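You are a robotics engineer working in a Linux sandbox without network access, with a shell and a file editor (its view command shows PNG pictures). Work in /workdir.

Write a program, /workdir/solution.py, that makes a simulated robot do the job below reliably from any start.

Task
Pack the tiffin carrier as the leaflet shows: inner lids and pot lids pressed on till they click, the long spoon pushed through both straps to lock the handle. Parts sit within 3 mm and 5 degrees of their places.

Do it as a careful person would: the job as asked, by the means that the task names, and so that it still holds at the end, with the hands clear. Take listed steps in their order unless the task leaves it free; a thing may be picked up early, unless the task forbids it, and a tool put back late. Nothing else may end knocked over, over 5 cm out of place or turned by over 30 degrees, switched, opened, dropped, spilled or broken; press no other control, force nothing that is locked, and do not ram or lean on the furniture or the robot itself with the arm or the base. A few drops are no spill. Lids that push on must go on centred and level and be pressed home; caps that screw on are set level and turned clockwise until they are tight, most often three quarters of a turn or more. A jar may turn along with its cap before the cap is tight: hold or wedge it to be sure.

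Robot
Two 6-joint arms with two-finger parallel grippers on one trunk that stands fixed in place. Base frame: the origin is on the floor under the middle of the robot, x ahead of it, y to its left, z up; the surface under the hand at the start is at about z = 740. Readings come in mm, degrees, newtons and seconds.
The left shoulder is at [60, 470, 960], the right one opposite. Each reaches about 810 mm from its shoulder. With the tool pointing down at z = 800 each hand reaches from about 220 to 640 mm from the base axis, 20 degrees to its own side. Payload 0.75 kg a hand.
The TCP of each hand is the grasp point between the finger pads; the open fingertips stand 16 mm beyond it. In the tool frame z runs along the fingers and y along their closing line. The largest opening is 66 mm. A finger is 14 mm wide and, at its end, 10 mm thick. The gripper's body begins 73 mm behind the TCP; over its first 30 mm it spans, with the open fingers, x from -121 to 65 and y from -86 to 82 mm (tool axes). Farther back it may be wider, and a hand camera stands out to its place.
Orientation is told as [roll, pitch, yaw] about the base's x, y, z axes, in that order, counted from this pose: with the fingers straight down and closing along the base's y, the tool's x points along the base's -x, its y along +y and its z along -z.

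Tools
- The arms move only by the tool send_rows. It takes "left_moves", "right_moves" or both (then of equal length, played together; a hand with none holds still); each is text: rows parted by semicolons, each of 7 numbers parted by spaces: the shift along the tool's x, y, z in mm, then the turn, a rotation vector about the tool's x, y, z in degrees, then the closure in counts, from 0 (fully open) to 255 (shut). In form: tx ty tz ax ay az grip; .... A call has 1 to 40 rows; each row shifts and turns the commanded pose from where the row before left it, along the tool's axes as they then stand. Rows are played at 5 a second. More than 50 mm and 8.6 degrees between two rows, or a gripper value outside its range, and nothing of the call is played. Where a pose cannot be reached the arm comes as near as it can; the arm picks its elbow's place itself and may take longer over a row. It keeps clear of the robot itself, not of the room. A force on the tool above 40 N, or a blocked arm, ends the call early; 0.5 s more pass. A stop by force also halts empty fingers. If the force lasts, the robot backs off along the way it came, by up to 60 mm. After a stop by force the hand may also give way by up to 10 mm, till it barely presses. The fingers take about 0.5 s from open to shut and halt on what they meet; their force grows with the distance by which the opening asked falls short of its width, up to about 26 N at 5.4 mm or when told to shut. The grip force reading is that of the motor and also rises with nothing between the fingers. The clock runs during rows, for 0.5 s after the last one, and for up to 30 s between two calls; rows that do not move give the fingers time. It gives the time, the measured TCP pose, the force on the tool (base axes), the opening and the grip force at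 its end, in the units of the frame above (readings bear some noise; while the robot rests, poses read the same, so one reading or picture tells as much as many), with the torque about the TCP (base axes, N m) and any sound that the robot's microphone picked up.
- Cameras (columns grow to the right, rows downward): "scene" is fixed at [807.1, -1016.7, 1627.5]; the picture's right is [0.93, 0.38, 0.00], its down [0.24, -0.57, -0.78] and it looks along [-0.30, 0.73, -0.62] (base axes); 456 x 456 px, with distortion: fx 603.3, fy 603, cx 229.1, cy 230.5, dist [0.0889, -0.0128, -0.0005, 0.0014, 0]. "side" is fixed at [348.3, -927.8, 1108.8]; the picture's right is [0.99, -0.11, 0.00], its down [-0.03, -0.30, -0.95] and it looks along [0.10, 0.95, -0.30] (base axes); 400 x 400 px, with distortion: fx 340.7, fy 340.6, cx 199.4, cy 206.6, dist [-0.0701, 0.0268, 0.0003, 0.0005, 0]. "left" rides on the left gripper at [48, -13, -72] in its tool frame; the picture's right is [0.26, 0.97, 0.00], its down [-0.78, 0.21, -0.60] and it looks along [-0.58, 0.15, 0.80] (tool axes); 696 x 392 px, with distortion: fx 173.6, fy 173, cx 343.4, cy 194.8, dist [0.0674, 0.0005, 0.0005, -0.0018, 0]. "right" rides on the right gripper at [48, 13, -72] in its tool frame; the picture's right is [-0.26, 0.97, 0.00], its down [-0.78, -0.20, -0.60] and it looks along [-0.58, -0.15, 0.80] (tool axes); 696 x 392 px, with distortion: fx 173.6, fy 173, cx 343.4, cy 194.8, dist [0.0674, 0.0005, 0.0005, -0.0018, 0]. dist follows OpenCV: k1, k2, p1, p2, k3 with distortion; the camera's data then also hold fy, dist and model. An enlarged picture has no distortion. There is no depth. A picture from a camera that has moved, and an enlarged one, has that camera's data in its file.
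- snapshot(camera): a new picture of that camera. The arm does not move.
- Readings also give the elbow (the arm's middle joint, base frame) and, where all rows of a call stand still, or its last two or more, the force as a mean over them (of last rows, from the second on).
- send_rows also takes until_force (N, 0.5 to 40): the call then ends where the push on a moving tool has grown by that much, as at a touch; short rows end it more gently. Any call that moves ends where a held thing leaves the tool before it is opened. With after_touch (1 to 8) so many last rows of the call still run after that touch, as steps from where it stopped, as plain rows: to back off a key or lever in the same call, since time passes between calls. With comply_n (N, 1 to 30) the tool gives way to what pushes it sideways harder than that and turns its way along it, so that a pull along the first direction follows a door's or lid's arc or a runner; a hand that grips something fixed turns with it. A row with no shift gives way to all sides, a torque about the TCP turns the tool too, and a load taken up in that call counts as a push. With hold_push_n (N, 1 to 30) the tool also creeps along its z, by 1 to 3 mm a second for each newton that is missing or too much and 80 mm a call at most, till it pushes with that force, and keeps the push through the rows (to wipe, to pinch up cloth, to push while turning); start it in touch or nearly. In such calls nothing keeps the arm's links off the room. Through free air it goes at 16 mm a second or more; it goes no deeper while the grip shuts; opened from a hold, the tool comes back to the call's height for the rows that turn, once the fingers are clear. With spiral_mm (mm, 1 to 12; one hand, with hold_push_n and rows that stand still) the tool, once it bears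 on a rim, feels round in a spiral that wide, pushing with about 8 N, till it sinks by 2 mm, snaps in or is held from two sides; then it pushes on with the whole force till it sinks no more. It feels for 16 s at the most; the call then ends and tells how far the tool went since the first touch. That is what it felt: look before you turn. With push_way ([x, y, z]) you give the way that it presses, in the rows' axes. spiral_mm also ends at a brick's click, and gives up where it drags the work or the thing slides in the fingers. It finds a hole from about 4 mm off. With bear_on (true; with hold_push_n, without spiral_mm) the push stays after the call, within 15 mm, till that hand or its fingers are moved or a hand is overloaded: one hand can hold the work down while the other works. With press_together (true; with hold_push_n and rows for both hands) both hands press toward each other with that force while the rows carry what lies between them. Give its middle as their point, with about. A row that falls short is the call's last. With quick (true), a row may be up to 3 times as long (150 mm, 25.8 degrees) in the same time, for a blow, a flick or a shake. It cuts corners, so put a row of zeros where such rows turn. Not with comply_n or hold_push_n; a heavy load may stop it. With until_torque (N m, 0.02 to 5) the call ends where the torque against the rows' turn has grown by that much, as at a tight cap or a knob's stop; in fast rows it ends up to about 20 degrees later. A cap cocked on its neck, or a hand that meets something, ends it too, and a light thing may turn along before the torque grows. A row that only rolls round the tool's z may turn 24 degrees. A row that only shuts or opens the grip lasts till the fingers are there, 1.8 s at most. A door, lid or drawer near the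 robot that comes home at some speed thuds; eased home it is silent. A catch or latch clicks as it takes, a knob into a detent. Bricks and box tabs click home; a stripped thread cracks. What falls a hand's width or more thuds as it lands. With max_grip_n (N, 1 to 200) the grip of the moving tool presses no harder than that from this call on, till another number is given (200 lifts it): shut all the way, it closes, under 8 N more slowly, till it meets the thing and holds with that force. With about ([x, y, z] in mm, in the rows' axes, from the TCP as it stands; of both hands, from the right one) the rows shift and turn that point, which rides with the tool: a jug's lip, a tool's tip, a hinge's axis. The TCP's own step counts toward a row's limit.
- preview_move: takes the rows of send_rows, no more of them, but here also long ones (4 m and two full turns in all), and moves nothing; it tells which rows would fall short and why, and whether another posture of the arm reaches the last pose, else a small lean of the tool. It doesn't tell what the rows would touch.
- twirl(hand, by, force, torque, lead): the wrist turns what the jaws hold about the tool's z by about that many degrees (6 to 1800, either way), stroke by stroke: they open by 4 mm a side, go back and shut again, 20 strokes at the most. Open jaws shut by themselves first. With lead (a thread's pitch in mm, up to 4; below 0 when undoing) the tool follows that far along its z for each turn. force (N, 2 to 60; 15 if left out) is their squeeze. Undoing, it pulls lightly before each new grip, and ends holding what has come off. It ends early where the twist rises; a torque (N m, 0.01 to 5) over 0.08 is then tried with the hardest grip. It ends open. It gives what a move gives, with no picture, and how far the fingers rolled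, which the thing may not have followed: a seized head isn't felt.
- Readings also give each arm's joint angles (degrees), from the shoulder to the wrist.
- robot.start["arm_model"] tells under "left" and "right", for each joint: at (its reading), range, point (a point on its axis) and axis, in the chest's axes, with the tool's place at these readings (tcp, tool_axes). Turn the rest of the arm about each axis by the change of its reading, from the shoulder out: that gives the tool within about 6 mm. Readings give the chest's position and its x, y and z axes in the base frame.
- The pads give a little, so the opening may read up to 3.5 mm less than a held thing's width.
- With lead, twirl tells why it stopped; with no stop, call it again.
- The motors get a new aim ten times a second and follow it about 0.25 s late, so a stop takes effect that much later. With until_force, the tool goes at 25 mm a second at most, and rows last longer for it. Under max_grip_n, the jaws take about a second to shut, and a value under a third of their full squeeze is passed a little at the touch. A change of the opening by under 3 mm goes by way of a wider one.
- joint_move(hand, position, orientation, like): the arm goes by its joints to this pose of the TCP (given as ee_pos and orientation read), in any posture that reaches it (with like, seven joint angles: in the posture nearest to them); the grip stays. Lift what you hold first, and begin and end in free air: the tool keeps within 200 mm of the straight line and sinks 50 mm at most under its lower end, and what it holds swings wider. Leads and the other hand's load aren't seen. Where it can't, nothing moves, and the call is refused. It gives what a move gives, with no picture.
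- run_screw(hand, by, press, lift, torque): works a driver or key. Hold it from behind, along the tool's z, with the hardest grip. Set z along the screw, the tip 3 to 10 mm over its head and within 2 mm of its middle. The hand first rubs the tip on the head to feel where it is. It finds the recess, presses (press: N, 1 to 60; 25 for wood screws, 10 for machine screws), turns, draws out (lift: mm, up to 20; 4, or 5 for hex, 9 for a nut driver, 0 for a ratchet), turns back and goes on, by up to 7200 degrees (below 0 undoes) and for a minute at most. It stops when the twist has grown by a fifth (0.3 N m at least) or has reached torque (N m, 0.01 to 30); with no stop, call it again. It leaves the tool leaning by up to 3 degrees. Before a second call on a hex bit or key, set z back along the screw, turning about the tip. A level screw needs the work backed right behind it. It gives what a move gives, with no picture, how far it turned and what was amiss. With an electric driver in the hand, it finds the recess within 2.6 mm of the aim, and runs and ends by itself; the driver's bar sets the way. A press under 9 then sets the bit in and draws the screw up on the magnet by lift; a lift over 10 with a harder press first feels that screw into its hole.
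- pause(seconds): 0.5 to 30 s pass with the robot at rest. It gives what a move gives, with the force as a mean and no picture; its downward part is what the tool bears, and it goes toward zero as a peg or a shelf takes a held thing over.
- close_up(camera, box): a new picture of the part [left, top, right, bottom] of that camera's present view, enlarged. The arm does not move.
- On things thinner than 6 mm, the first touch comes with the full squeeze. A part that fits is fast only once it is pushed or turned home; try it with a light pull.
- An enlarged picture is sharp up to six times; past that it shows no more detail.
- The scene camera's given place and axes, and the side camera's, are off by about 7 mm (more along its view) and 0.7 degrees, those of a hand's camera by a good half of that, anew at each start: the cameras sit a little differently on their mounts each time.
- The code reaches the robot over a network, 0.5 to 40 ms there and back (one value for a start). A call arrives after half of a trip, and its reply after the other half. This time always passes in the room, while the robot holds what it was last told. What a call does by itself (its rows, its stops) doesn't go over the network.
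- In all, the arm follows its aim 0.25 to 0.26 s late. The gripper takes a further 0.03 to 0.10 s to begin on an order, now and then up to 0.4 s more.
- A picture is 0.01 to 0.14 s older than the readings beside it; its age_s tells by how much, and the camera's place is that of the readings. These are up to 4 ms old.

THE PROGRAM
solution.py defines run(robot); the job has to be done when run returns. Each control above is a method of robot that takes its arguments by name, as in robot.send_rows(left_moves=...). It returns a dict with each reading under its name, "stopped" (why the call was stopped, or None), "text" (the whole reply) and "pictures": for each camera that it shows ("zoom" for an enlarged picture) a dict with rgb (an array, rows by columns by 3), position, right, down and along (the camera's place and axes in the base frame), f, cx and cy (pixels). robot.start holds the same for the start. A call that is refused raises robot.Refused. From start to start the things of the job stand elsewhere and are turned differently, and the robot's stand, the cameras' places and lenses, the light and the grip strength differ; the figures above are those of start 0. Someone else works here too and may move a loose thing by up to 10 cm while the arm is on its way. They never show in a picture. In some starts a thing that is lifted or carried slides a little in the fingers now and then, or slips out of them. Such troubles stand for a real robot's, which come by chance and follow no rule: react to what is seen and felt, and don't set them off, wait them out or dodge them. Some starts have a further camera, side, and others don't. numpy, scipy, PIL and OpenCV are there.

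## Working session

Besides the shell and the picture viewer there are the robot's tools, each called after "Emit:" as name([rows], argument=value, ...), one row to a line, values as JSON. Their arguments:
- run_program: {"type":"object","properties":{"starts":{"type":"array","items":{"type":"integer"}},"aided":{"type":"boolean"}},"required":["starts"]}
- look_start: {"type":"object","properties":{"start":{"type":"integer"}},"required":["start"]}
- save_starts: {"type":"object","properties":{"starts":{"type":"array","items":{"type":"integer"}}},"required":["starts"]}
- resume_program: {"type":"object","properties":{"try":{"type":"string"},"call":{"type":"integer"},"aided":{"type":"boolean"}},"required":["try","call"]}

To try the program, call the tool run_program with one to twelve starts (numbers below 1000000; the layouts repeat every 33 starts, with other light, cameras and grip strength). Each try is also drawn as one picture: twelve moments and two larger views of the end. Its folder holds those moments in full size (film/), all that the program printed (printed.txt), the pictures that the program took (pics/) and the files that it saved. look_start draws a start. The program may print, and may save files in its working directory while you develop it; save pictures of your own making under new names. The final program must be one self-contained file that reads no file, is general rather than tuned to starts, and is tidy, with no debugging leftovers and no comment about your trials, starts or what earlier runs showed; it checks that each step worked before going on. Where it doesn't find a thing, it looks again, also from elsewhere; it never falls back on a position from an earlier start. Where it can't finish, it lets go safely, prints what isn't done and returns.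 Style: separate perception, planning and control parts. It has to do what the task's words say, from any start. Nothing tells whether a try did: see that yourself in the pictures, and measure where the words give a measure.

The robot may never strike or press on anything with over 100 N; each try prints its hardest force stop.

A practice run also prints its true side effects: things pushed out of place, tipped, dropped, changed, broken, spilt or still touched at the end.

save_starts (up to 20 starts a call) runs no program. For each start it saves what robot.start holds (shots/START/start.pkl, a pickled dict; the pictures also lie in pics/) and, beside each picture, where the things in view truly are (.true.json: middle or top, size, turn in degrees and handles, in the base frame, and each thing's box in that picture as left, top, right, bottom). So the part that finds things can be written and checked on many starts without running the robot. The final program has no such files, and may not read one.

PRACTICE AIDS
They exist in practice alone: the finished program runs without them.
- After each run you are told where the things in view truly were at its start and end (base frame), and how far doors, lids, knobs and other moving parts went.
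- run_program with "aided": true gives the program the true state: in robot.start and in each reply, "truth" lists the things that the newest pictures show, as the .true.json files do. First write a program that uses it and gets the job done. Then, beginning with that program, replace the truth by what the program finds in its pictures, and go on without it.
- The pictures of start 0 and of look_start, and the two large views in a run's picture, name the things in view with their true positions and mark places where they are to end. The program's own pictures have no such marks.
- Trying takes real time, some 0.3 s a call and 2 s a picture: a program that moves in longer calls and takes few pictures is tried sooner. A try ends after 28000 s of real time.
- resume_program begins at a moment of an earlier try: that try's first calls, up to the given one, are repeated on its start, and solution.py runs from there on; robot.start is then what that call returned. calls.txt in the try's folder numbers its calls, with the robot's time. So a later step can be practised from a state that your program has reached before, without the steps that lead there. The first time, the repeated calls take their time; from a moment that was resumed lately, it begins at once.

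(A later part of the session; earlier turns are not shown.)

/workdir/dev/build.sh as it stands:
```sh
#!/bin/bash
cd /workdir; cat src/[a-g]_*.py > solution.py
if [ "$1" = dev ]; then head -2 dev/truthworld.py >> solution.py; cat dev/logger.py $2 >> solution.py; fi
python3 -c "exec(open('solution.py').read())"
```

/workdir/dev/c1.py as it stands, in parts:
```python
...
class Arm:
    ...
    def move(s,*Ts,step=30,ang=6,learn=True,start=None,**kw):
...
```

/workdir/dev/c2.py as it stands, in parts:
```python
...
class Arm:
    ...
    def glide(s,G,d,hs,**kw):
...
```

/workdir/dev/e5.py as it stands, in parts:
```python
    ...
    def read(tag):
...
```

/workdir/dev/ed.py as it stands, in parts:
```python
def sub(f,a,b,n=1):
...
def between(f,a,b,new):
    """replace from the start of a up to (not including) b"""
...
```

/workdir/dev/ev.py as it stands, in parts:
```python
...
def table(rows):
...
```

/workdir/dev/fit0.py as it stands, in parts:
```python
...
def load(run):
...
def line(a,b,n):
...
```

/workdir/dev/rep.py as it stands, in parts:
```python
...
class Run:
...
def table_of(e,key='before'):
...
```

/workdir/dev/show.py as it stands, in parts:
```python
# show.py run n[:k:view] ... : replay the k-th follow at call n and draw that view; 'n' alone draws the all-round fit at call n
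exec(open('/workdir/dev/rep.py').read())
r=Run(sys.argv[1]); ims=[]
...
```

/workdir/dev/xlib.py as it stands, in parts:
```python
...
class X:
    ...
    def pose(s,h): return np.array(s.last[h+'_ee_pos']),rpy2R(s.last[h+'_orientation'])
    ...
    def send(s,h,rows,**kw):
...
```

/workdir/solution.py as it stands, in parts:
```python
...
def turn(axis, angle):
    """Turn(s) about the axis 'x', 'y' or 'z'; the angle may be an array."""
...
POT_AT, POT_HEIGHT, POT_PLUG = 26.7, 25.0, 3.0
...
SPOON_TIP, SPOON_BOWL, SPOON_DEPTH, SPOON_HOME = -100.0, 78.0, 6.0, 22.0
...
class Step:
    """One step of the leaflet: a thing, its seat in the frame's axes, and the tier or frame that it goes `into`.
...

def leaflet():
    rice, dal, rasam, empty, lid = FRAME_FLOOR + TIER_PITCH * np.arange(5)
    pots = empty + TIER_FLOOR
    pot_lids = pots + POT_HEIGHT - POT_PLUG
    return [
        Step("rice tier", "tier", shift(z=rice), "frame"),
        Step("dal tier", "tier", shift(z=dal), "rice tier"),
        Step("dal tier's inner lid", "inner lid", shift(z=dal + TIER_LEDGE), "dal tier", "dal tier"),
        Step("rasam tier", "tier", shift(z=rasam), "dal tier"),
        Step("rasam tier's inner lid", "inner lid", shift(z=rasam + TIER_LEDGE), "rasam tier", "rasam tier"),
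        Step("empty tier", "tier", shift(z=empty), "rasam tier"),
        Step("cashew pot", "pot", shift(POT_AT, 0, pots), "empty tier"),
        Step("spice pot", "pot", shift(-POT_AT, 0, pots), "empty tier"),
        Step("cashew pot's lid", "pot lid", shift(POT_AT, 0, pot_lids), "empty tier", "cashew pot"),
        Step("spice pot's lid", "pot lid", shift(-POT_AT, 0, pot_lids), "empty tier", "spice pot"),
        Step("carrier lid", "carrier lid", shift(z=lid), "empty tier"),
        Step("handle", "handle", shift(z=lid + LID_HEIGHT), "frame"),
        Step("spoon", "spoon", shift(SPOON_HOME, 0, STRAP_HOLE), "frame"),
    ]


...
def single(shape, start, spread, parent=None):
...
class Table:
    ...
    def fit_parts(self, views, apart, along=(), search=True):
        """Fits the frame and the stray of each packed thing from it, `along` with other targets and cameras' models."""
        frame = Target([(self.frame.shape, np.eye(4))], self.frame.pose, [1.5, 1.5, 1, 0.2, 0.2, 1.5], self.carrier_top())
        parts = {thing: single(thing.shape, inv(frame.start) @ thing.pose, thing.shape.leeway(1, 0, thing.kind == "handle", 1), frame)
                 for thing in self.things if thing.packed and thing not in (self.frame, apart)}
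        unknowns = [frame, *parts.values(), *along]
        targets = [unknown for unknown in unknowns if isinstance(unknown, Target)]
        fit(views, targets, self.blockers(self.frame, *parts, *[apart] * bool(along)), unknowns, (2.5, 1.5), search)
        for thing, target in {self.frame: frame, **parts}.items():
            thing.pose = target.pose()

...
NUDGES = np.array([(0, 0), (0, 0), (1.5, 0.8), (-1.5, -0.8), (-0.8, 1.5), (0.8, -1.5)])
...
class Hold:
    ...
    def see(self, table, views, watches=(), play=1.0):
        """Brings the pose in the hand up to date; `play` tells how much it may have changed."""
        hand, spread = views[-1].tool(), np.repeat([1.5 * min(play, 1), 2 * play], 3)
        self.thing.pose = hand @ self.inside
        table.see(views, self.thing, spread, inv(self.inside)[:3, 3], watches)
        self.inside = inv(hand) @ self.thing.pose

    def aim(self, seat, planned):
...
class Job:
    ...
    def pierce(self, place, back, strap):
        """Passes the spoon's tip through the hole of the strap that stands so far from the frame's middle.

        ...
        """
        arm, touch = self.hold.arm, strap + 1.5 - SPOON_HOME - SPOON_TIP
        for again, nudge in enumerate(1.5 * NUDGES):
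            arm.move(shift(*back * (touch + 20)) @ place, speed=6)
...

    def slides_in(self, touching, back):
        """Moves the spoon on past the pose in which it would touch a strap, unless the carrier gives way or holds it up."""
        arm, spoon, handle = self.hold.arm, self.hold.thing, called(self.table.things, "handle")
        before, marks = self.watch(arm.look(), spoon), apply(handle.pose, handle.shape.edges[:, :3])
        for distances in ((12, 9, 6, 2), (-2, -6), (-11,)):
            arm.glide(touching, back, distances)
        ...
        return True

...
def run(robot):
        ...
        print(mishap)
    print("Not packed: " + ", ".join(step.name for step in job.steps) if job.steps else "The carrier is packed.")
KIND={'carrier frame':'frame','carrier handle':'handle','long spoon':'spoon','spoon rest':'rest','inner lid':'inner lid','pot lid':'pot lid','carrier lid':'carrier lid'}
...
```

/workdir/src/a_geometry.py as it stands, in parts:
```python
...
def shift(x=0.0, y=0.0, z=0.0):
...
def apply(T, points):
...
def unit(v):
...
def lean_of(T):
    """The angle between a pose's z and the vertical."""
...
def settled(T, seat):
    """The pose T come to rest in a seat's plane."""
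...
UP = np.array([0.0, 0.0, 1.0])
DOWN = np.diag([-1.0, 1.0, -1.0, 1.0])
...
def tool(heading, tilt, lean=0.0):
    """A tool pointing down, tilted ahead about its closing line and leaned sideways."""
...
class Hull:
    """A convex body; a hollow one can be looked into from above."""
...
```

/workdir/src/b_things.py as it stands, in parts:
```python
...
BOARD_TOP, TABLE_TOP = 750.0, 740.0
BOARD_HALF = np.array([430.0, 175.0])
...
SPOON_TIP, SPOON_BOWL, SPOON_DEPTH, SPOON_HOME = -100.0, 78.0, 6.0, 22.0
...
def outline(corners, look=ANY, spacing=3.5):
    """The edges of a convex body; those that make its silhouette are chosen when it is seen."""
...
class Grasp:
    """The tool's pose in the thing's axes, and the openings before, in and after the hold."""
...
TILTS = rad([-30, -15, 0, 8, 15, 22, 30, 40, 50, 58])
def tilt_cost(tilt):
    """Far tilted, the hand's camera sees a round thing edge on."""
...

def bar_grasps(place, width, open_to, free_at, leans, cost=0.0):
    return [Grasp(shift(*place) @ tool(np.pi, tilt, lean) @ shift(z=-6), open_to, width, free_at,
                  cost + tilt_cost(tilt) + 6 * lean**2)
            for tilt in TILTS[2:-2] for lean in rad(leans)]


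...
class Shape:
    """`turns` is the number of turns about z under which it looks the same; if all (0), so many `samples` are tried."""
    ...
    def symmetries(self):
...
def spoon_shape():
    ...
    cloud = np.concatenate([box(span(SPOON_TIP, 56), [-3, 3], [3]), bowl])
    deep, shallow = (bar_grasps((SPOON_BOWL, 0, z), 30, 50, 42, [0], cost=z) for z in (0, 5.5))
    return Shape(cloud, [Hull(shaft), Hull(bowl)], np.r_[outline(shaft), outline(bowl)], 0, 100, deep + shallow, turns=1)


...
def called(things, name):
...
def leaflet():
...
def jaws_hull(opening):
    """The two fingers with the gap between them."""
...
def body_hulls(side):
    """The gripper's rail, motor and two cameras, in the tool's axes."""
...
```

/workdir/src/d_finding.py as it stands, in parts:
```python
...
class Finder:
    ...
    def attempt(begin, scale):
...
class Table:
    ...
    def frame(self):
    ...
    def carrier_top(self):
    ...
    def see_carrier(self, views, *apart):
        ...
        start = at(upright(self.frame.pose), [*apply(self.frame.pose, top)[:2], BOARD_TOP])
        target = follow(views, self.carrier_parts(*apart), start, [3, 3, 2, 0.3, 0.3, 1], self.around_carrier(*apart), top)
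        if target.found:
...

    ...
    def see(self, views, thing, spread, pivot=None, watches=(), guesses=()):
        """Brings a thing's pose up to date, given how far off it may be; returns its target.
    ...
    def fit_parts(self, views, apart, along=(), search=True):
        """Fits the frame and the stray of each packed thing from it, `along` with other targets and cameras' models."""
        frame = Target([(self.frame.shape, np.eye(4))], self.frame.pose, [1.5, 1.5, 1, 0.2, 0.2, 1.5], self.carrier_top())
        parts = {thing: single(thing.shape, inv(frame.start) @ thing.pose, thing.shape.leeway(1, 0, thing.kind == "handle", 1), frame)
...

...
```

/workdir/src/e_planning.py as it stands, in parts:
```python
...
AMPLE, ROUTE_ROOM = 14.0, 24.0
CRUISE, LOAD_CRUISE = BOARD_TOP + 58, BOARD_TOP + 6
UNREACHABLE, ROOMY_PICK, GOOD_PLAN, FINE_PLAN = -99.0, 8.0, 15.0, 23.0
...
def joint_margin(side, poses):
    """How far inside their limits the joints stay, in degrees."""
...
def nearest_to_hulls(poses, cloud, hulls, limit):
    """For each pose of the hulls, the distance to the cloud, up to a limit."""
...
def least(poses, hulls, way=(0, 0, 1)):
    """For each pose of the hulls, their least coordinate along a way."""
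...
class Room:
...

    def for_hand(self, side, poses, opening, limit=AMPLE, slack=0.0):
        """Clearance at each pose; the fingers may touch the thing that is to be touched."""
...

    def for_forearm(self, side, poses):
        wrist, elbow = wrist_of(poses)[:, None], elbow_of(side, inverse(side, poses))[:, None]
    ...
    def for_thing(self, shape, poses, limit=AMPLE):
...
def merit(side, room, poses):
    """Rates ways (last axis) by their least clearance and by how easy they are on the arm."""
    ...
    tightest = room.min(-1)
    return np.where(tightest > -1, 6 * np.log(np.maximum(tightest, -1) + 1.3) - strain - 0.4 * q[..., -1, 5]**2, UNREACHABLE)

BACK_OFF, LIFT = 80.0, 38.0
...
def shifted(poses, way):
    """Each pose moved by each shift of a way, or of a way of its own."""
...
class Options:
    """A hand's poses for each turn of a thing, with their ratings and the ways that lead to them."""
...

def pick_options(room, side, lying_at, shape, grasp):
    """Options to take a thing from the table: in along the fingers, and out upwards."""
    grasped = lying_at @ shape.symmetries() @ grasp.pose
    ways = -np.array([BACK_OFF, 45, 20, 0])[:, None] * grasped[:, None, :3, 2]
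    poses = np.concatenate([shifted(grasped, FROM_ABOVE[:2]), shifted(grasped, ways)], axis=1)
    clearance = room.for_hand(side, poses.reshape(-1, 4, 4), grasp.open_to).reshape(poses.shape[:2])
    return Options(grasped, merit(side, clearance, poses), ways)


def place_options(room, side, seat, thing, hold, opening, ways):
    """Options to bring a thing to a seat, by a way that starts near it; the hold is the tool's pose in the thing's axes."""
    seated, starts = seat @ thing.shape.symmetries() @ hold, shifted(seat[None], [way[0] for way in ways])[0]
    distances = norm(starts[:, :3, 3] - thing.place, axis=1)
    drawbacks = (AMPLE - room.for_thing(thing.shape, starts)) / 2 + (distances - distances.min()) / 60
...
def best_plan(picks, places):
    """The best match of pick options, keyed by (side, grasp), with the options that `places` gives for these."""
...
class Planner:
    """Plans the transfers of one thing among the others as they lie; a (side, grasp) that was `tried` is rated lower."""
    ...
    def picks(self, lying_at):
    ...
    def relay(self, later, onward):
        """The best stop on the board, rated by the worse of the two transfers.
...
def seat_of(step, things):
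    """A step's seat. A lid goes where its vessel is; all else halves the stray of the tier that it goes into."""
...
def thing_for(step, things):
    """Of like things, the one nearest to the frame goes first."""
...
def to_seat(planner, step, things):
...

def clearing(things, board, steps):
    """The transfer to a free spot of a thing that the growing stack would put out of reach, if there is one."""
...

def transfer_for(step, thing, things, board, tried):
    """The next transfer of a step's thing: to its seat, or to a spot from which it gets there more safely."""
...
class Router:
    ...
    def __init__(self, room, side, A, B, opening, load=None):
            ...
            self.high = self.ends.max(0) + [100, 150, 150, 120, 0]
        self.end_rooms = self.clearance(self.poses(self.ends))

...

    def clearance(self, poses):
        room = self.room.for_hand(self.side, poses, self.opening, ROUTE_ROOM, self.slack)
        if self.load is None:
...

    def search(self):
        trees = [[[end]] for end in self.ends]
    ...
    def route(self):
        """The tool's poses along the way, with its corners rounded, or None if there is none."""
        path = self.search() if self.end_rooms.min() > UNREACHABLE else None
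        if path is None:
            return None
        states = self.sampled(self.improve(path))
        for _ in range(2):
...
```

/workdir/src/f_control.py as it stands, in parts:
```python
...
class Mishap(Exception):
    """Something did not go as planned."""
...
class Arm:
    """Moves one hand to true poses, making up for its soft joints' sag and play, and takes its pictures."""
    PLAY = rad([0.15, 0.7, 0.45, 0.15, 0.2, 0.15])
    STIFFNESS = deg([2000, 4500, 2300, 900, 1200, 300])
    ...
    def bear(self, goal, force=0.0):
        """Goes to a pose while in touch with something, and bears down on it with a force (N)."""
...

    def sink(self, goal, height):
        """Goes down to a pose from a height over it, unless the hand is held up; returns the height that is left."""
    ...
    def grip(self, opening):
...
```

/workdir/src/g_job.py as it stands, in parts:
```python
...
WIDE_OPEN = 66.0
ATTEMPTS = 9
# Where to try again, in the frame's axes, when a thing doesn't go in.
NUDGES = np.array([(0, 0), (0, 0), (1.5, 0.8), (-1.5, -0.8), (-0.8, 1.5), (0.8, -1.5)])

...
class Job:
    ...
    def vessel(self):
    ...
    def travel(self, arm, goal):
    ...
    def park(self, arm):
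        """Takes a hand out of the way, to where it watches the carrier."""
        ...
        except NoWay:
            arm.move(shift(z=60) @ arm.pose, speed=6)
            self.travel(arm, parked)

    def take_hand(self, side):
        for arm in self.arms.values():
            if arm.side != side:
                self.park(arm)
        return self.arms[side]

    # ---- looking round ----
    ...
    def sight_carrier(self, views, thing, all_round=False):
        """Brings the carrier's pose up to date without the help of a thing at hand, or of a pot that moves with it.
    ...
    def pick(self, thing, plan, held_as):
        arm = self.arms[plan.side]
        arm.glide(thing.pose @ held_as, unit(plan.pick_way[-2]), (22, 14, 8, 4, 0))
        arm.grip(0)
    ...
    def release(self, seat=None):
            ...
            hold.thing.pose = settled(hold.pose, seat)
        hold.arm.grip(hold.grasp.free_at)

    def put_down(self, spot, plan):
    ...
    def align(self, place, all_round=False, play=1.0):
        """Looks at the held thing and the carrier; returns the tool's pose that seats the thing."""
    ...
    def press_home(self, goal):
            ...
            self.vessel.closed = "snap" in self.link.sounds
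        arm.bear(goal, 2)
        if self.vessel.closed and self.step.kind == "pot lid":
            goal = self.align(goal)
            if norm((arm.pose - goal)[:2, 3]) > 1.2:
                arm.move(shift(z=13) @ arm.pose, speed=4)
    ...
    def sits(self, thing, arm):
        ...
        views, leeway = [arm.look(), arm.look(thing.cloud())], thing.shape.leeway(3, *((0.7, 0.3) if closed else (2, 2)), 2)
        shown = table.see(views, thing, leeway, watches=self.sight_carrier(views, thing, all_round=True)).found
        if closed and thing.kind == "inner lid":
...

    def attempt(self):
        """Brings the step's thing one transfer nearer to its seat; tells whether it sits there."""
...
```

```bash
cd /workdir; cat > /tmp/e1.py <<'EOF'
exec(open('/workdir/dev/ed.py').read())
# ---- router
between('e','    def clearance(self, poses):\n        room = self.room.for_hand(self.side, poses, self.opening, ROUTE_ROOM','    def search(self):','''    def clearances(self, poses):
        """For each pose, the hand's room, the room of its load, and the height to spare."""
        room = self.room.for_hand(self.side, poses, self.opening, ROUTE_ROOM, self.slack)
        if self.load is None:
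            return np.c_[room, poses[:, 2, 3] - CRUISE]
        shape, carried = self.load[0], poses @ self.load[1]
        return np.c_[room, self.room.for_thing(shape, carried, ROUTE_ROOM), least(carried, shape.hulls) - LOAD_CRUISE]

    def stretch(self, a, b):
        """The states from a towards b, as far as they are clear, and whether they reach b.

        Near an end of the route, each clearance may be as small as it is there.
        """
        states = np.linspace(a, b, int(norm(b - a) / 16) + 2)
        away = norm(states[:, None] - self.ends, axis=2)[..., None]
        growth = np.maximum(0.12, (self.wanted - self.end_rooms) / 130) * self.wanted / ROUTE_ROOM
        needed = np.minimum(self.wanted, (self.end_rooms + growth * away).min(1)) - 2
        for i in range(1, len(states), 10):
            blocked = (self.clearances(self.poses(states[i:i + 10])) < needed[i:i + 10]).any(1)
            if blocked.any():
                return states[:i + blocked.argmax()], False
        return states, True

''')
sub('e','        self.end_rooms = self.clearance(self.poses(self.ends))','        self.end_rooms, self.wanted = self.clearances(self.poses(self.ends)), ROUTE_ROOM')
sub('e','''        path = self.search() if self.end_rooms.min() > UNREACHABLE else None
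        if path is None:
            return None
''','''        if self.end_rooms[:, 0].min() <= UNREACHABLE:
            return None
        path = self.search()
        if path is None:
            self.wanted = ROUTE_ROOM / 2
            path = self.search()
        if path is None:
            return None
''')
# ---- room, merit, picks
between('e','    def for_hand(self, side','    def for_forearm','''    def over_ground(self, poses):
        """How high the fingertips are over the board, or beside it over the table."""
        on_board = (np.abs(apply(inv(self.board), poses[:, :3, 3])[:, :2]) < BOARD_HALF - 12).all(1)
        return least(poses, [jaws_hull(30)]) - np.where(on_board, BOARD_TOP, TABLE_TOP)

    def grounded(self, poses):
        """Tool poses, raised a little where the fingertips would otherwise be in the ground."""
        return shifted(poses, np.clip(1 - self.over_ground(poses), 0, 12)[:, None, None] * UP)[:, 0]

    def for_hand(self, side, poses, opening, limit=AMPLE, slack=0.0):
        """Clearance at each pose; the fingers may touch the thing that is to be touched."""
        room = np.full(len(poses), UNREACHABLE)
        ok = joint_margin(side, poses) > -slack
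        if ok.any():
            T, fingers, body = poses[ok], [jaws_hull(round(opening))], body_hulls(side)
            room[ok] = np.min([nearest_to_hulls(T, self.cloud, fingers, limit), nearest_to_hulls(T, self.all, body, limit),
                               least(T, body) - BOARD_TOP, 8 * self.over_ground(T),
                               least(T, body, (0, -1, 0)) + self.wall, self.for_forearm(side, T)], axis=0)
        return room

''')
sub('e','''    return np.where(tightest > -1, 6 * np.log(np.maximum(tightest, -1) + 1.3) - strain - 0.4 * q[..., -1, 5]**2, UNREACHABLE)''',
'''    ease = 6 * np.log(np.maximum(tightest, -1) + 1.3) + 3 * np.minimum(tightest + 1, 0)
    return np.where(tightest > -5, ease - strain - 0.4 * q[..., -1, 5]**2, UNREACHABLE)''')
between('e','def pick_options(','def place_options','''def pick_options(room, side, lying_at, shape, grasp):
    """Options to take a thing from the table: in along the fingers or else from above, and out upwards."""
    meant = lying_at @ shape.symmetries() @ grasp.pose
    grasped, above = room.grounded(meant), np.outer([55, LIFT, 20, 0], UP)
    along = -np.array([BACK_OFF, 45, 20, 0])[:, None] * grasped[:, None, :3, 2]
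    poses = np.concatenate([shifted(grasped, above[:-1]), shifted(grasped, along)], axis=1)
    clearance = room.for_hand(side, poses.reshape(-1, 4, 4), grasp.open_to).reshape(poses.shape[:2])
    slanting, steep = (merit(side, clearance[:, way], poses[:, way]) for way in ([1, 2, 3, 4, 5, 6], [0, 1, 2, 6]))
    ratings = np.maximum(slanting, steep - 4) - 0.8 * (grasped - meant)[:, 2, 3]
    return Options(meant, ratings, np.where((steep - 4 > slanting)[:, None, None], above, along))


''')
between('e','def clearing(','def transfer_for','''def stages(things, steps):
    """Each step with its thing, and with all things as they will stand when its turn comes."""
    for step in steps:
        thing = thing_for(step, things)
        if thing is not None:
            yield step, thing, things
            things = [replace(other, pose=seat_of(step, things), packed=True) if other is thing else other for other in things]


def clearing(things, board, steps):
    """The transfer to a free spot of a thing that the growing stack would put out of reach, if there is one.

    A poor transfer is put off while the thing will be easier to take at a later stage.
    """
    def ease(thing, among):
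        return max(pick.ratings.max() for pick in Planner(among, board, thing).picks(thing.pose).values())

    ahead = list(stages(things, steps))
    for k, (step, thing, then) in enumerate(ahead):
        if k and norm((thing.place - called(things, "frame").place)[:2]) < 260 and ease(thing, then) < ROOMY_PICK:
            later = Planner(then, board, thing)
            onward = to_seat(later, step, then)
            transfer = Planner(things, board, thing).relay(later, onward)
            if transfer.plan.rating > GOOD_PLAN:
                return transfer
            if (transfer.plan.rating > best_plan(later.picks(thing.pose), onward).rating + 4
                    and all(ease(thing, among) < ease(thing, things) + 1 for _, _, among in ahead[1:k])):
                return transfer
    return None


''')
sub('b','for tilt in TILTS[2:-2] for lean','for tilt in TILTS[2:-1] for lean')
sub('b','''    deep, shallow = (bar_grasps((SPOON_BOWL, 0, z), 30, 50, 42, [0], cost=z) for z in (0, 5.5))
    return Shape(cloud, [Hull(shaft), Hull(bowl)], np.r_[outline(shaft), outline(bowl)], 0, 100, deep + shallow, turns=1)''',
'''    return Shape(cloud, [Hull(shaft), Hull(bowl)], np.r_[outline(shaft), outline(bowl)], 0, 100,
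                 bar_grasps((SPOON_BOWL, 0, 0), 30, 50, 42, [0]), turns=1)''')
sub('b','''def bar_grasps(place, width, open_to, free_at, leans, cost=0.0):
    return [Grasp(shift(*place) @ tool(np.pi, tilt, lean) @ shift(z=-6), open_to, width, free_at,
                  cost + tilt_cost(tilt) + 6 * lean**2)''','''def bar_grasps(place, width, open_to, free_at, leans):
    """Grasps across a part that runs along x."""
    return [Grasp(shift(*place) @ tool(np.pi, tilt, lean) @ shift(z=-6), open_to, width, free_at,
                  tilt_cost(tilt) + 6 * lean**2)''')
sub('g','''        arm.glide(thing.pose @ held_as, unit(plan.pick_way[-2]), (22, 14, 8, 4, 0))''','''        arm.glide(self.room().grounded((thing.pose @ held_as)[None])[0], unit(plan.pick_way[-2]), (22, 14, 8, 4, 0))''')
# ---- control
sub('f','PLAY = rad([0.15, 0.7, 0.45, 0.15, 0.2, 0.15])','PLAY = rad([0.12, 0.78, 0.4, 0.13, 0.18, 0.13])')
sub('f','''    def sink(self, goal, height):''','''    def relax(self):
        """Stops pushing any way, so that the hand stays where it is when it lets go."""
        self.aimed, self.lead = self.joints, np.zeros(6)
        self.send([self.aimed + self.sag])

    def sink(self, goal, height):''')
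sub('g','''        hold.arm.grip(hold.grasp.free_at)
''','''        hold.arm.relax()
        hold.arm.grip(hold.grasp.free_at)
''')
sub('g','''        arm.bear(goal, 2)
        if self.vessel.closed and self.step.kind == "pot lid":
            goal = self.align(goal)
            if norm((arm.pose - goal)[:2, 3]) > 1.2:''','''        arm.relax()
        if self.vessel.closed and self.step.kind == "pot lid":
            goal = self.align(goal)
            if 1.2 < norm((arm.pose - goal)[:2, 3]) < 5:''')
sub('g','''            arm.move(shift(z=60) @ arm.pose, speed=6)
            self.travel(arm, parked)
''','''            arm.move(shift(z=60) @ arm.pose, speed=6)
            self.travel(arm, parked)
        if arm.closure:
            arm.grip(WIDE_OPEN)
''')
sub('g','''            self.park(arm)
            arm.grip(WIDE_OPEN)
''','''            self.park(arm)
''')
# ---- sits
between('g','        shown = table.see(views, thing, leeway, watches','    def attempt(self):','''        target = table.see(views, thing, leeway, watches=self.sight_carrier(views, thing, all_round=True))
        if closed and thing.kind == "inner lid":
            thing.pose = settled(vessel.pose, self.seat)
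            return True
        if target.absent or not (target.found or thing.kind in SELF_CENTRING):
            raise Mishap(f"the {thing.name} does not show on the carrier")
        off = inv(self.seat) @ thing.pose
        if abs(off[2, 3]) > 5 or (lean_of(off) > rad(3.5) and thing.kind != "spoon"):
            return False
        if thing.kind != "handle":
            thing.pose = settled(thing.pose, self.seat)
        if closed:
            vessel.pose = settled(thing.pose, vessel.pose)
        stray = np.hypot(off[0, 3], off[1, 3] / (3 if thing.kind == "spoon" else 1))
        slack = (4.5 if thing.kind == "handle" else 1.8) + 0.04 * (len(self.tried) - 1)**2
        return stray < slack and closed == (vessel is not None)

''')
sub('g','''ATTEMPTS = 9
''','''ATTEMPTS = 9
SELF_CENTRING = ("carrier lid", "handle", "spoon")
''')
# ---- finding
sub('d','start, [3, 3, 2, 0.3, 0.3, 1], self.around','start, [3, 3, 2, 0.3, 0.3, 1.5], self.around')
sub('d','[1.5, 1.5, 1, 0.2, 0.2, 1.5], self.carrier_top())','[1.5, 1.5, 1, 0.2, 0.2, 3], self.carrier_top())')
EOF
python3 /tmp/e1.py && dev/build.sh dev; cat dev/plan2.py; cat dev/routes.py; cat dev/maps.py | head -40
```

```text
exec(open('/workdir/dev/pv.py').read())
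def layout(n):
    tr={}
    for f in sorted(glob.glob('shots/%d/**/*.true.json'%n,recursive=True)):
        d=json.load(open(f)); d=d if isinstance(d,list) else d.get('things',d)
        for t in d: tr[(t['name'],tuple(t['centre']))]=t
    return true_things(list(tr.values()))
if __name__=='__main__':
  for n in eval(sys.argv[1]):
    things,B=layout(n); fr=called(things,'frame'); t0=time.time(); fr.packed=True
    if fr.pose[:3,0]@(SHOULDER['right']-fr.place)<0: fr.pose=fr.pose@turn('z',np.pi)
    out=[]; steps=leaflet()
    for i,st in enumerate(steps):
      for k in range(4):
        th=thing_for(st,things)
        if not th: out.append('?'); things.append(Thing(st.name,st.kind,fr.pose@st.seat,True)); break
        t=clearing(things,B,steps[i:]) or transfer_for(st,th,things,B,[]); p=t.plan
        s='%s%.0f'%((p.side or '-')[0],p.rating)+('t%.0f'%deg(lean_of(p.pick@DOWN)) if p.side and lean_of(p.pick@DOWN)>.72 else '')
        if t.spot is not None: out.append('[%s%s>%d,%d]'%('' if t.thing is th else t.thing.name[:9]+' ',s,*t.spot[:2,3])); t.thing.pose=t.spot
        else: out.append(s); th.pose=fr.pose@st.seat; th.packed=True; break
    print(n,' '.join(out),'%.0fs'%(time.time()-t0),flush=True)
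exec(open('/workdir/dev/maps.py').read().split("if __name__")[0])
n=int(sys.argv[1]); things,B=layout(n); fr=called(things,'frame'); fr.packed=True; ims=[]
if fr.pose[:3,0]@(SHOULDER['right']-fr.place)<0: fr.pose=fr.pose@turn('z',np.pi)
for st in leaflet():
    th=thing_for(st,things); t=transfer_for(st,th,things,B,[]); p=t.plan; im,P=plot(things,B,n)
    if t.spot is None:
        t0=time.time(); inside=inv(p.pick)@th.pose; room=Room([x for x in things if x is not th],B)
        out=Router(room,p.side,shift(z=LIFT-4)@p.pick,shift(*p.place_way[0])@p.place,p.grasp.width,(th.shape,inside)).route(); pts=(out@inside)[:,:3,3]
        for q,z in zip(P(pts),pts[:,2]-750): cv2.circle(im,tuple(map(int,q)),2,(0,160,0) if z<45 else (0,160,255) if z<90 else (0,0,255),-1)
        keys=paced([shift(z=LIFT-4)@p.pick,*out],24); z=(keys@inside)[:,2,3]-750
        print(st.name,p.side,'%.0f'%p.rating,'rows',len(keys),'high',(z>70).sum(),'%.1fs'%(time.time()-t0)); ims.append(im)
    th.pose=fr.pose@st.seat; th.packed=True
sheet(ims,4)
exec(open('/workdir/dev/pv.py').read())
import json,glob,pickle
def layout(n):
    tr={}
    for f in glob.glob('/workdir/shots/%d/pics/*.true.json'%n):
        j=json.load(open(f)); j=j['things'] if isinstance(j,dict) and 'things' in j else j
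        for t in j: tr[(t['name'],tuple(t['centre']))]=t
    return true_things(list(tr.values()))
def plot(things,board,n,k=.4):
    im=np.full((int(560*k),int(1100*k),3),255,np.uint8)
    P=lambda p:np.int32(np.c_[(550-p[:,1])*k,(760-p[:,0])*k])
    cv2.polylines(im,[P(apply(board,[[-430,-175,0],[430,-175,0],[430,175,0],[-430,175,0]]))],True,(200,100,0))
    col={'frame':(0,0,255),'tier':(120,120,120),'pot':(0,120,200),'pot lid':(0,200,0),'inner lid':(200,200,100),'carrier lid':(0,0,0),'handle':(200,0,200),'spoon':(255,0,0),'rest':(50,100,150)}
    for t in things: cv2.polylines(im,[cv2.convexHull(P(t.cloud()))],True,col[t.kind],1)
    cv2.putText(im,str(n),(3,14),0,.5,(0,0,0)); return im,P
if __name__=='__main__':
    ims=[]
    for n in range(33):
        th,b=layout(n); f=called(th,'frame'); ims.append(plot(th,b,n)[0]); print(n,f.place[:2],int(deg(yaw_of(f.pose))),b[:2,3],end=' | ')
    sheet(ims[:20],4)
```

```bash
cd /workdir; cat > /tmp/t8.py <<'EOF'
exec(open('/workdir/dev/rep.py').read())
import time
r=Run('026_start30')
for n,e in [r.round[1],r.round[4],r.round[8],r.round[-1]]:
    t=table_of(e,'after'); steps=leaflet(); k=[s.name for s in steps].index(e['step']); steps=steps[k+1:]; t0=time.time()
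    th=t.things[e['thing']]; th.pose=t.frame.pose@leaflet()[k].seat; th.packed=True
    c=clearing(t.things,t.board,steps)
    print('call',n,e['step'],'clearing',c and (c.thing.name,c.plan.side,round(c.plan.rating),c.spot[:2,3],deg(lean_of(c.plan.pick@DOWN)),c.plan.pick_way[0]),'%.0fs'%(time.time()-t0))
for name in ('026_start31','026_start28'):
    st,B=pickle.load(open('/tmp/st_%s.pkl'%name,'rb'))
    t=table_of(dict(board=B,before=st)); sp=called(t.things,'spoon'); print(name,sp.place,deg(lean_of(sp.pose)),sp.packed)
    tr=transfer_for(leaflet()[-1],sp,t.things,B,[]); p=tr.plan
    print(p.side,p.rating,tr.spot,p.side and (deg(lean_of(p.pick@DOWN)),p.pick_way[0]))
EOF
export OMP_NUM_THREADS=1; (python3 /tmp/t8.py > /tmp/o1.txt 2>&1 &) ; python3 dev/routes.py 31; cat /tmp/o1.txt
```

```text
rice tier right 30 rows 23 high 17 2.0s
dal tier left 20 rows 36 high 21 1.7s
dal tier's inner lid left 21 rows 13 high 8 1.2s
rasam tier left 28 rows 26 high 8 1.3s
rasam tier's inner lid left 21 rows 19 high 9 1.1s
empty tier right 32 rows 13 high 10 1.0s
cashew pot right 26 rows 23 high 16 1.1s
spice pot right 24 rows 21 high 14 1.6s
cashew pot's lid right 21 rows 17 high 13 1.3s
spice pot's lid right 27 rows 28 high 13 1.1s
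carrier lid right 25 rows 16 high 14 1.4s
handle right 28 rows 25 high 16 1.9s
spoon right 28 rows 20 high 9 0.9s
call 92 rice tier clearing ('carrier lid', 'right', 17, array([ 613.7, -112.3]), np.float64(39.85477937396428), array([ 0.,  0., 55.])) 6s
call 161 dal tier's inner lid clearing None 7s
call 240 rasam tier's inner lid clearing None 6s
call 506 spice pot's lid clearing None 0s
026_start31 [313.6 -21.7 769.5] 13.166005337860051 False
right 18.879017434487082 None (np.float64(51.20869835887202), array([ 11.6, -61.3,  50.1]))
026_start28 [414.9 -96.  753.3] 2.131420762221148 False
right 11.38358604296755 None (np.float64(30.99385885056077), array([-13.8, -38.8,  68.6]))
```

```bash
cd /workdir; cat > /tmp/e2.py <<'EOF'
exec(open('/workdir/dev/ed.py').read())
sub('g','''        self.thing.pose = hand @ self.inside
        table.see(views, self.thing, spread, inv(self.inside)[:3, 3], watches)
''','''        self.thing.pose = hand @ self.inside
        swung = hand @ shift(z=6) @ turn("y", SWINGS) @ shift(z=-6) @ self.inside
        table.see(views, self.thing, spread, inv(self.inside)[:3, 3], watches, swung if play else ())
''')
sub('g','''SELF_CENTRING =''','''# How far a thing may have swung about the fingers' closing line.
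SWINGS = rad([-20, -15, -10, -5, 5, 10, 15, 20])
SELF_CENTRING =''')
between('g','        arm, touch = self.hold.arm, strap + 1.5','        arm, spoon, handle = ','''        arm, touch, begun = self.hold.arm, strap + 1.5 - SPOON_HOME - SPOON_TIP, self.table.frame.place
        pushes = [(12, 9, 6, 2), (-2, -6), (-11,)] + [(-17, -23)] * (strap > 0)
        for again, nudge in enumerate(1.5 * NUDGES):
            arm.move(shift(*back * (touch + 20)) @ place, speed=6)
            arm.glide(place, back, [touch + 15])
            place = self.align(place, all_round=True, play=1 if again or strap > 0 else 0)
            if norm(self.table.frame.place - begun) > 16:
                break
            if self.slides_in(shift(*self.table.frame.pose[:3, 1:3] @ nudge + back * touch) @ place, back, pushes):
                return place
        raise Mishap("the spoon doesn't go through the strap")

    def slides_in(self, touching, back, pushes):
        """Pushes the spoon on past the pose in which it would touch a strap, unless the carrier gives way or holds it up."""
''')
sub('g','        for distances in ((12, 9, 6, 2), (-2, -6), (-11,)):','        for distances in pushes:')
sub('b','''def leaflet():
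''','''def leaflet():
    """The steps in their order. The first pot's lid comes twice: it is checked again after the work beside it."""
''')
sub('b','''    pot_lids = pots + POT_HEIGHT - POT_PLUG
''','''    pot_lids = pots + POT_HEIGHT - POT_PLUG
    cashew_lid = Step("cashew pot's lid", "pot lid", shift(POT_AT, 0, pot_lids), "empty tier", "cashew pot")
''')
sub('b','''        Step("cashew pot's lid", "pot lid", shift(POT_AT, 0, pot_lids), "empty tier", "cashew pot"),
        Step("spice pot's lid", "pot lid", shift(-POT_AT, 0, pot_lids), "empty tier", "spice pot"),
''','''        cashew_lid,
        Step("spice pot's lid", "pot lid", shift(-POT_AT, 0, pot_lids), "empty tier", "spice pot"),
        cashew_lid,
''')
sub('g','''", ".join(step.name for step in job.steps) if''','''", ".join(dict.fromkeys(step.name for step in job.steps)) if''')
sub('d','''        """Fits the frame and the stray of each packed thing from it, `along` with other targets and cameras' models."""
''','''        """Fits the frame and the stray of each packed thing from it, `along` with other targets and cameras' models.

        The tiers centre one another, so their strays are drawn towards none.
        """
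        def stray(thing):
            T = inv(self.frame.pose) @ thing.pose
            return shift(*-0.25 * (thing.kind == "tier") * T[:2, 3]) @ T

''')
sub('d','single(thing.shape, inv(frame.start) @ thing.pose, thing','single(thing.shape, stray(thing), thing')
EOF
python3 /tmp/e2.py && dev/build.sh dev; grep -n "def gone_along" -A14 solution.py | head -5; grep -h "carrier went" runs/026_start*/log.txt | awk '{print $NF}' | sort -n | uniq -c; cat dev/rel.py
```

```text
1095:def gone_along(befores, afters, points, way):
1096-    """How far some points have gone along a way between two sets of pictures from cameras at rest."""
1097-    distances = np.arange(0, 15, 0.5)
1098-    points, unlike = (points[:, None] + box(*[[-1, 1]] * 3)).reshape(-1, 3), np.zeros(len(distances))
1099-    for pair in zip(befores, afters):
     68 0.0
      2 0.5
      3 1.0
      1 2.0
import sys,re,glob,numpy as np
rows={}
for f in sorted(glob.glob('/workdir/runs/%s_start*/log.txt'%sys.argv[1])):
    s=re.findall(r'start(\d+)',f)[0]; bear=err=None
    for l in open(f):
        m=re.search(r'== pick (.*?) (left|right) rating \S+ tilt (\S+) heading (\S+)>(\S+) ?(again)?',l)
        if m: name,side,tilt,h=m[1],m[2],m[3],float(m[4] if m[6] else m[5]); bear=None
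        m=re.search(r'ERR\((\S+) (\S+)',l)
        if m: err=np.array([float(m[1]),float(m[2])])
        m=re.search(r'bear \S+ \((\S+) (\S+) (\S+)\) F \((\S+) (\S+) (\S+)\)',l)
        if m: bear=np.array([float(m[1]),float(m[2])]); F=float(m[6])
        m=re.search(r'inspect (\w+).*\| \((\S+) (\S+) \S+\).*TRUE\((\S+) (\S+) .*frame \(.*\) (\S+)',l)
        if m and bear is not None:
            y=np.radians(float(m[6])); R=np.array([[np.cos(y),-np.sin(y)],[np.sin(y),np.cos(y)]])
            if s=='22': R=-R
            true=R@[float(m[4]),float(m[5])]; d=true-bear+err; c=np.array([-np.sin(np.radians(h)),np.cos(np.radians(h))])
            k='pot lid' if 'pot' in name and 'lid' in name else name.split()[-1] if 'lid' not in name else name
            rows.setdefault((k,side),[]).append((s,np.linalg.norm(true),d,d@c,d@[c[1],-c[0]],F))
            bear=None
for k,v in sorted(rows.items()):
    D=np.array([r[2] for r in v]); print(k,len(v),'final rms %.1f max %.1f'%(np.sqrt(np.mean([r[1]**2 for r in v])),max(r[1] for r in v)),'shift mean',D.mean(0).round(1),'rms closing %.1f other %.1f'%tuple(np.sqrt(np.mean([[r[3]**2,r[4]**2] for r in v],0))))
    if 'pot' in k[0]: print('    ',' '.join('%s:%.1f,%.1f'%(r[0],r[3],r[4]) for r in v))
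```

```bash
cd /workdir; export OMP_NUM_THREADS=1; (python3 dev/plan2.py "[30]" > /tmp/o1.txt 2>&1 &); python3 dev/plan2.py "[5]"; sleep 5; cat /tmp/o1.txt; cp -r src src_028
```

```text
5 r19 l20 l22 l31 l26 l29 [r25>379,-68] l26 [r22>379,-68] l22 [r29>379,-68] l29 [r22>379,-68] l23 ? l21 r19t41 r29 133s
30 [carrier l r14>607,-44] r29 l22 l21 l26 l20 r30 r23 r21 r19 r26 ? r14t50 r28 r29 55s
```

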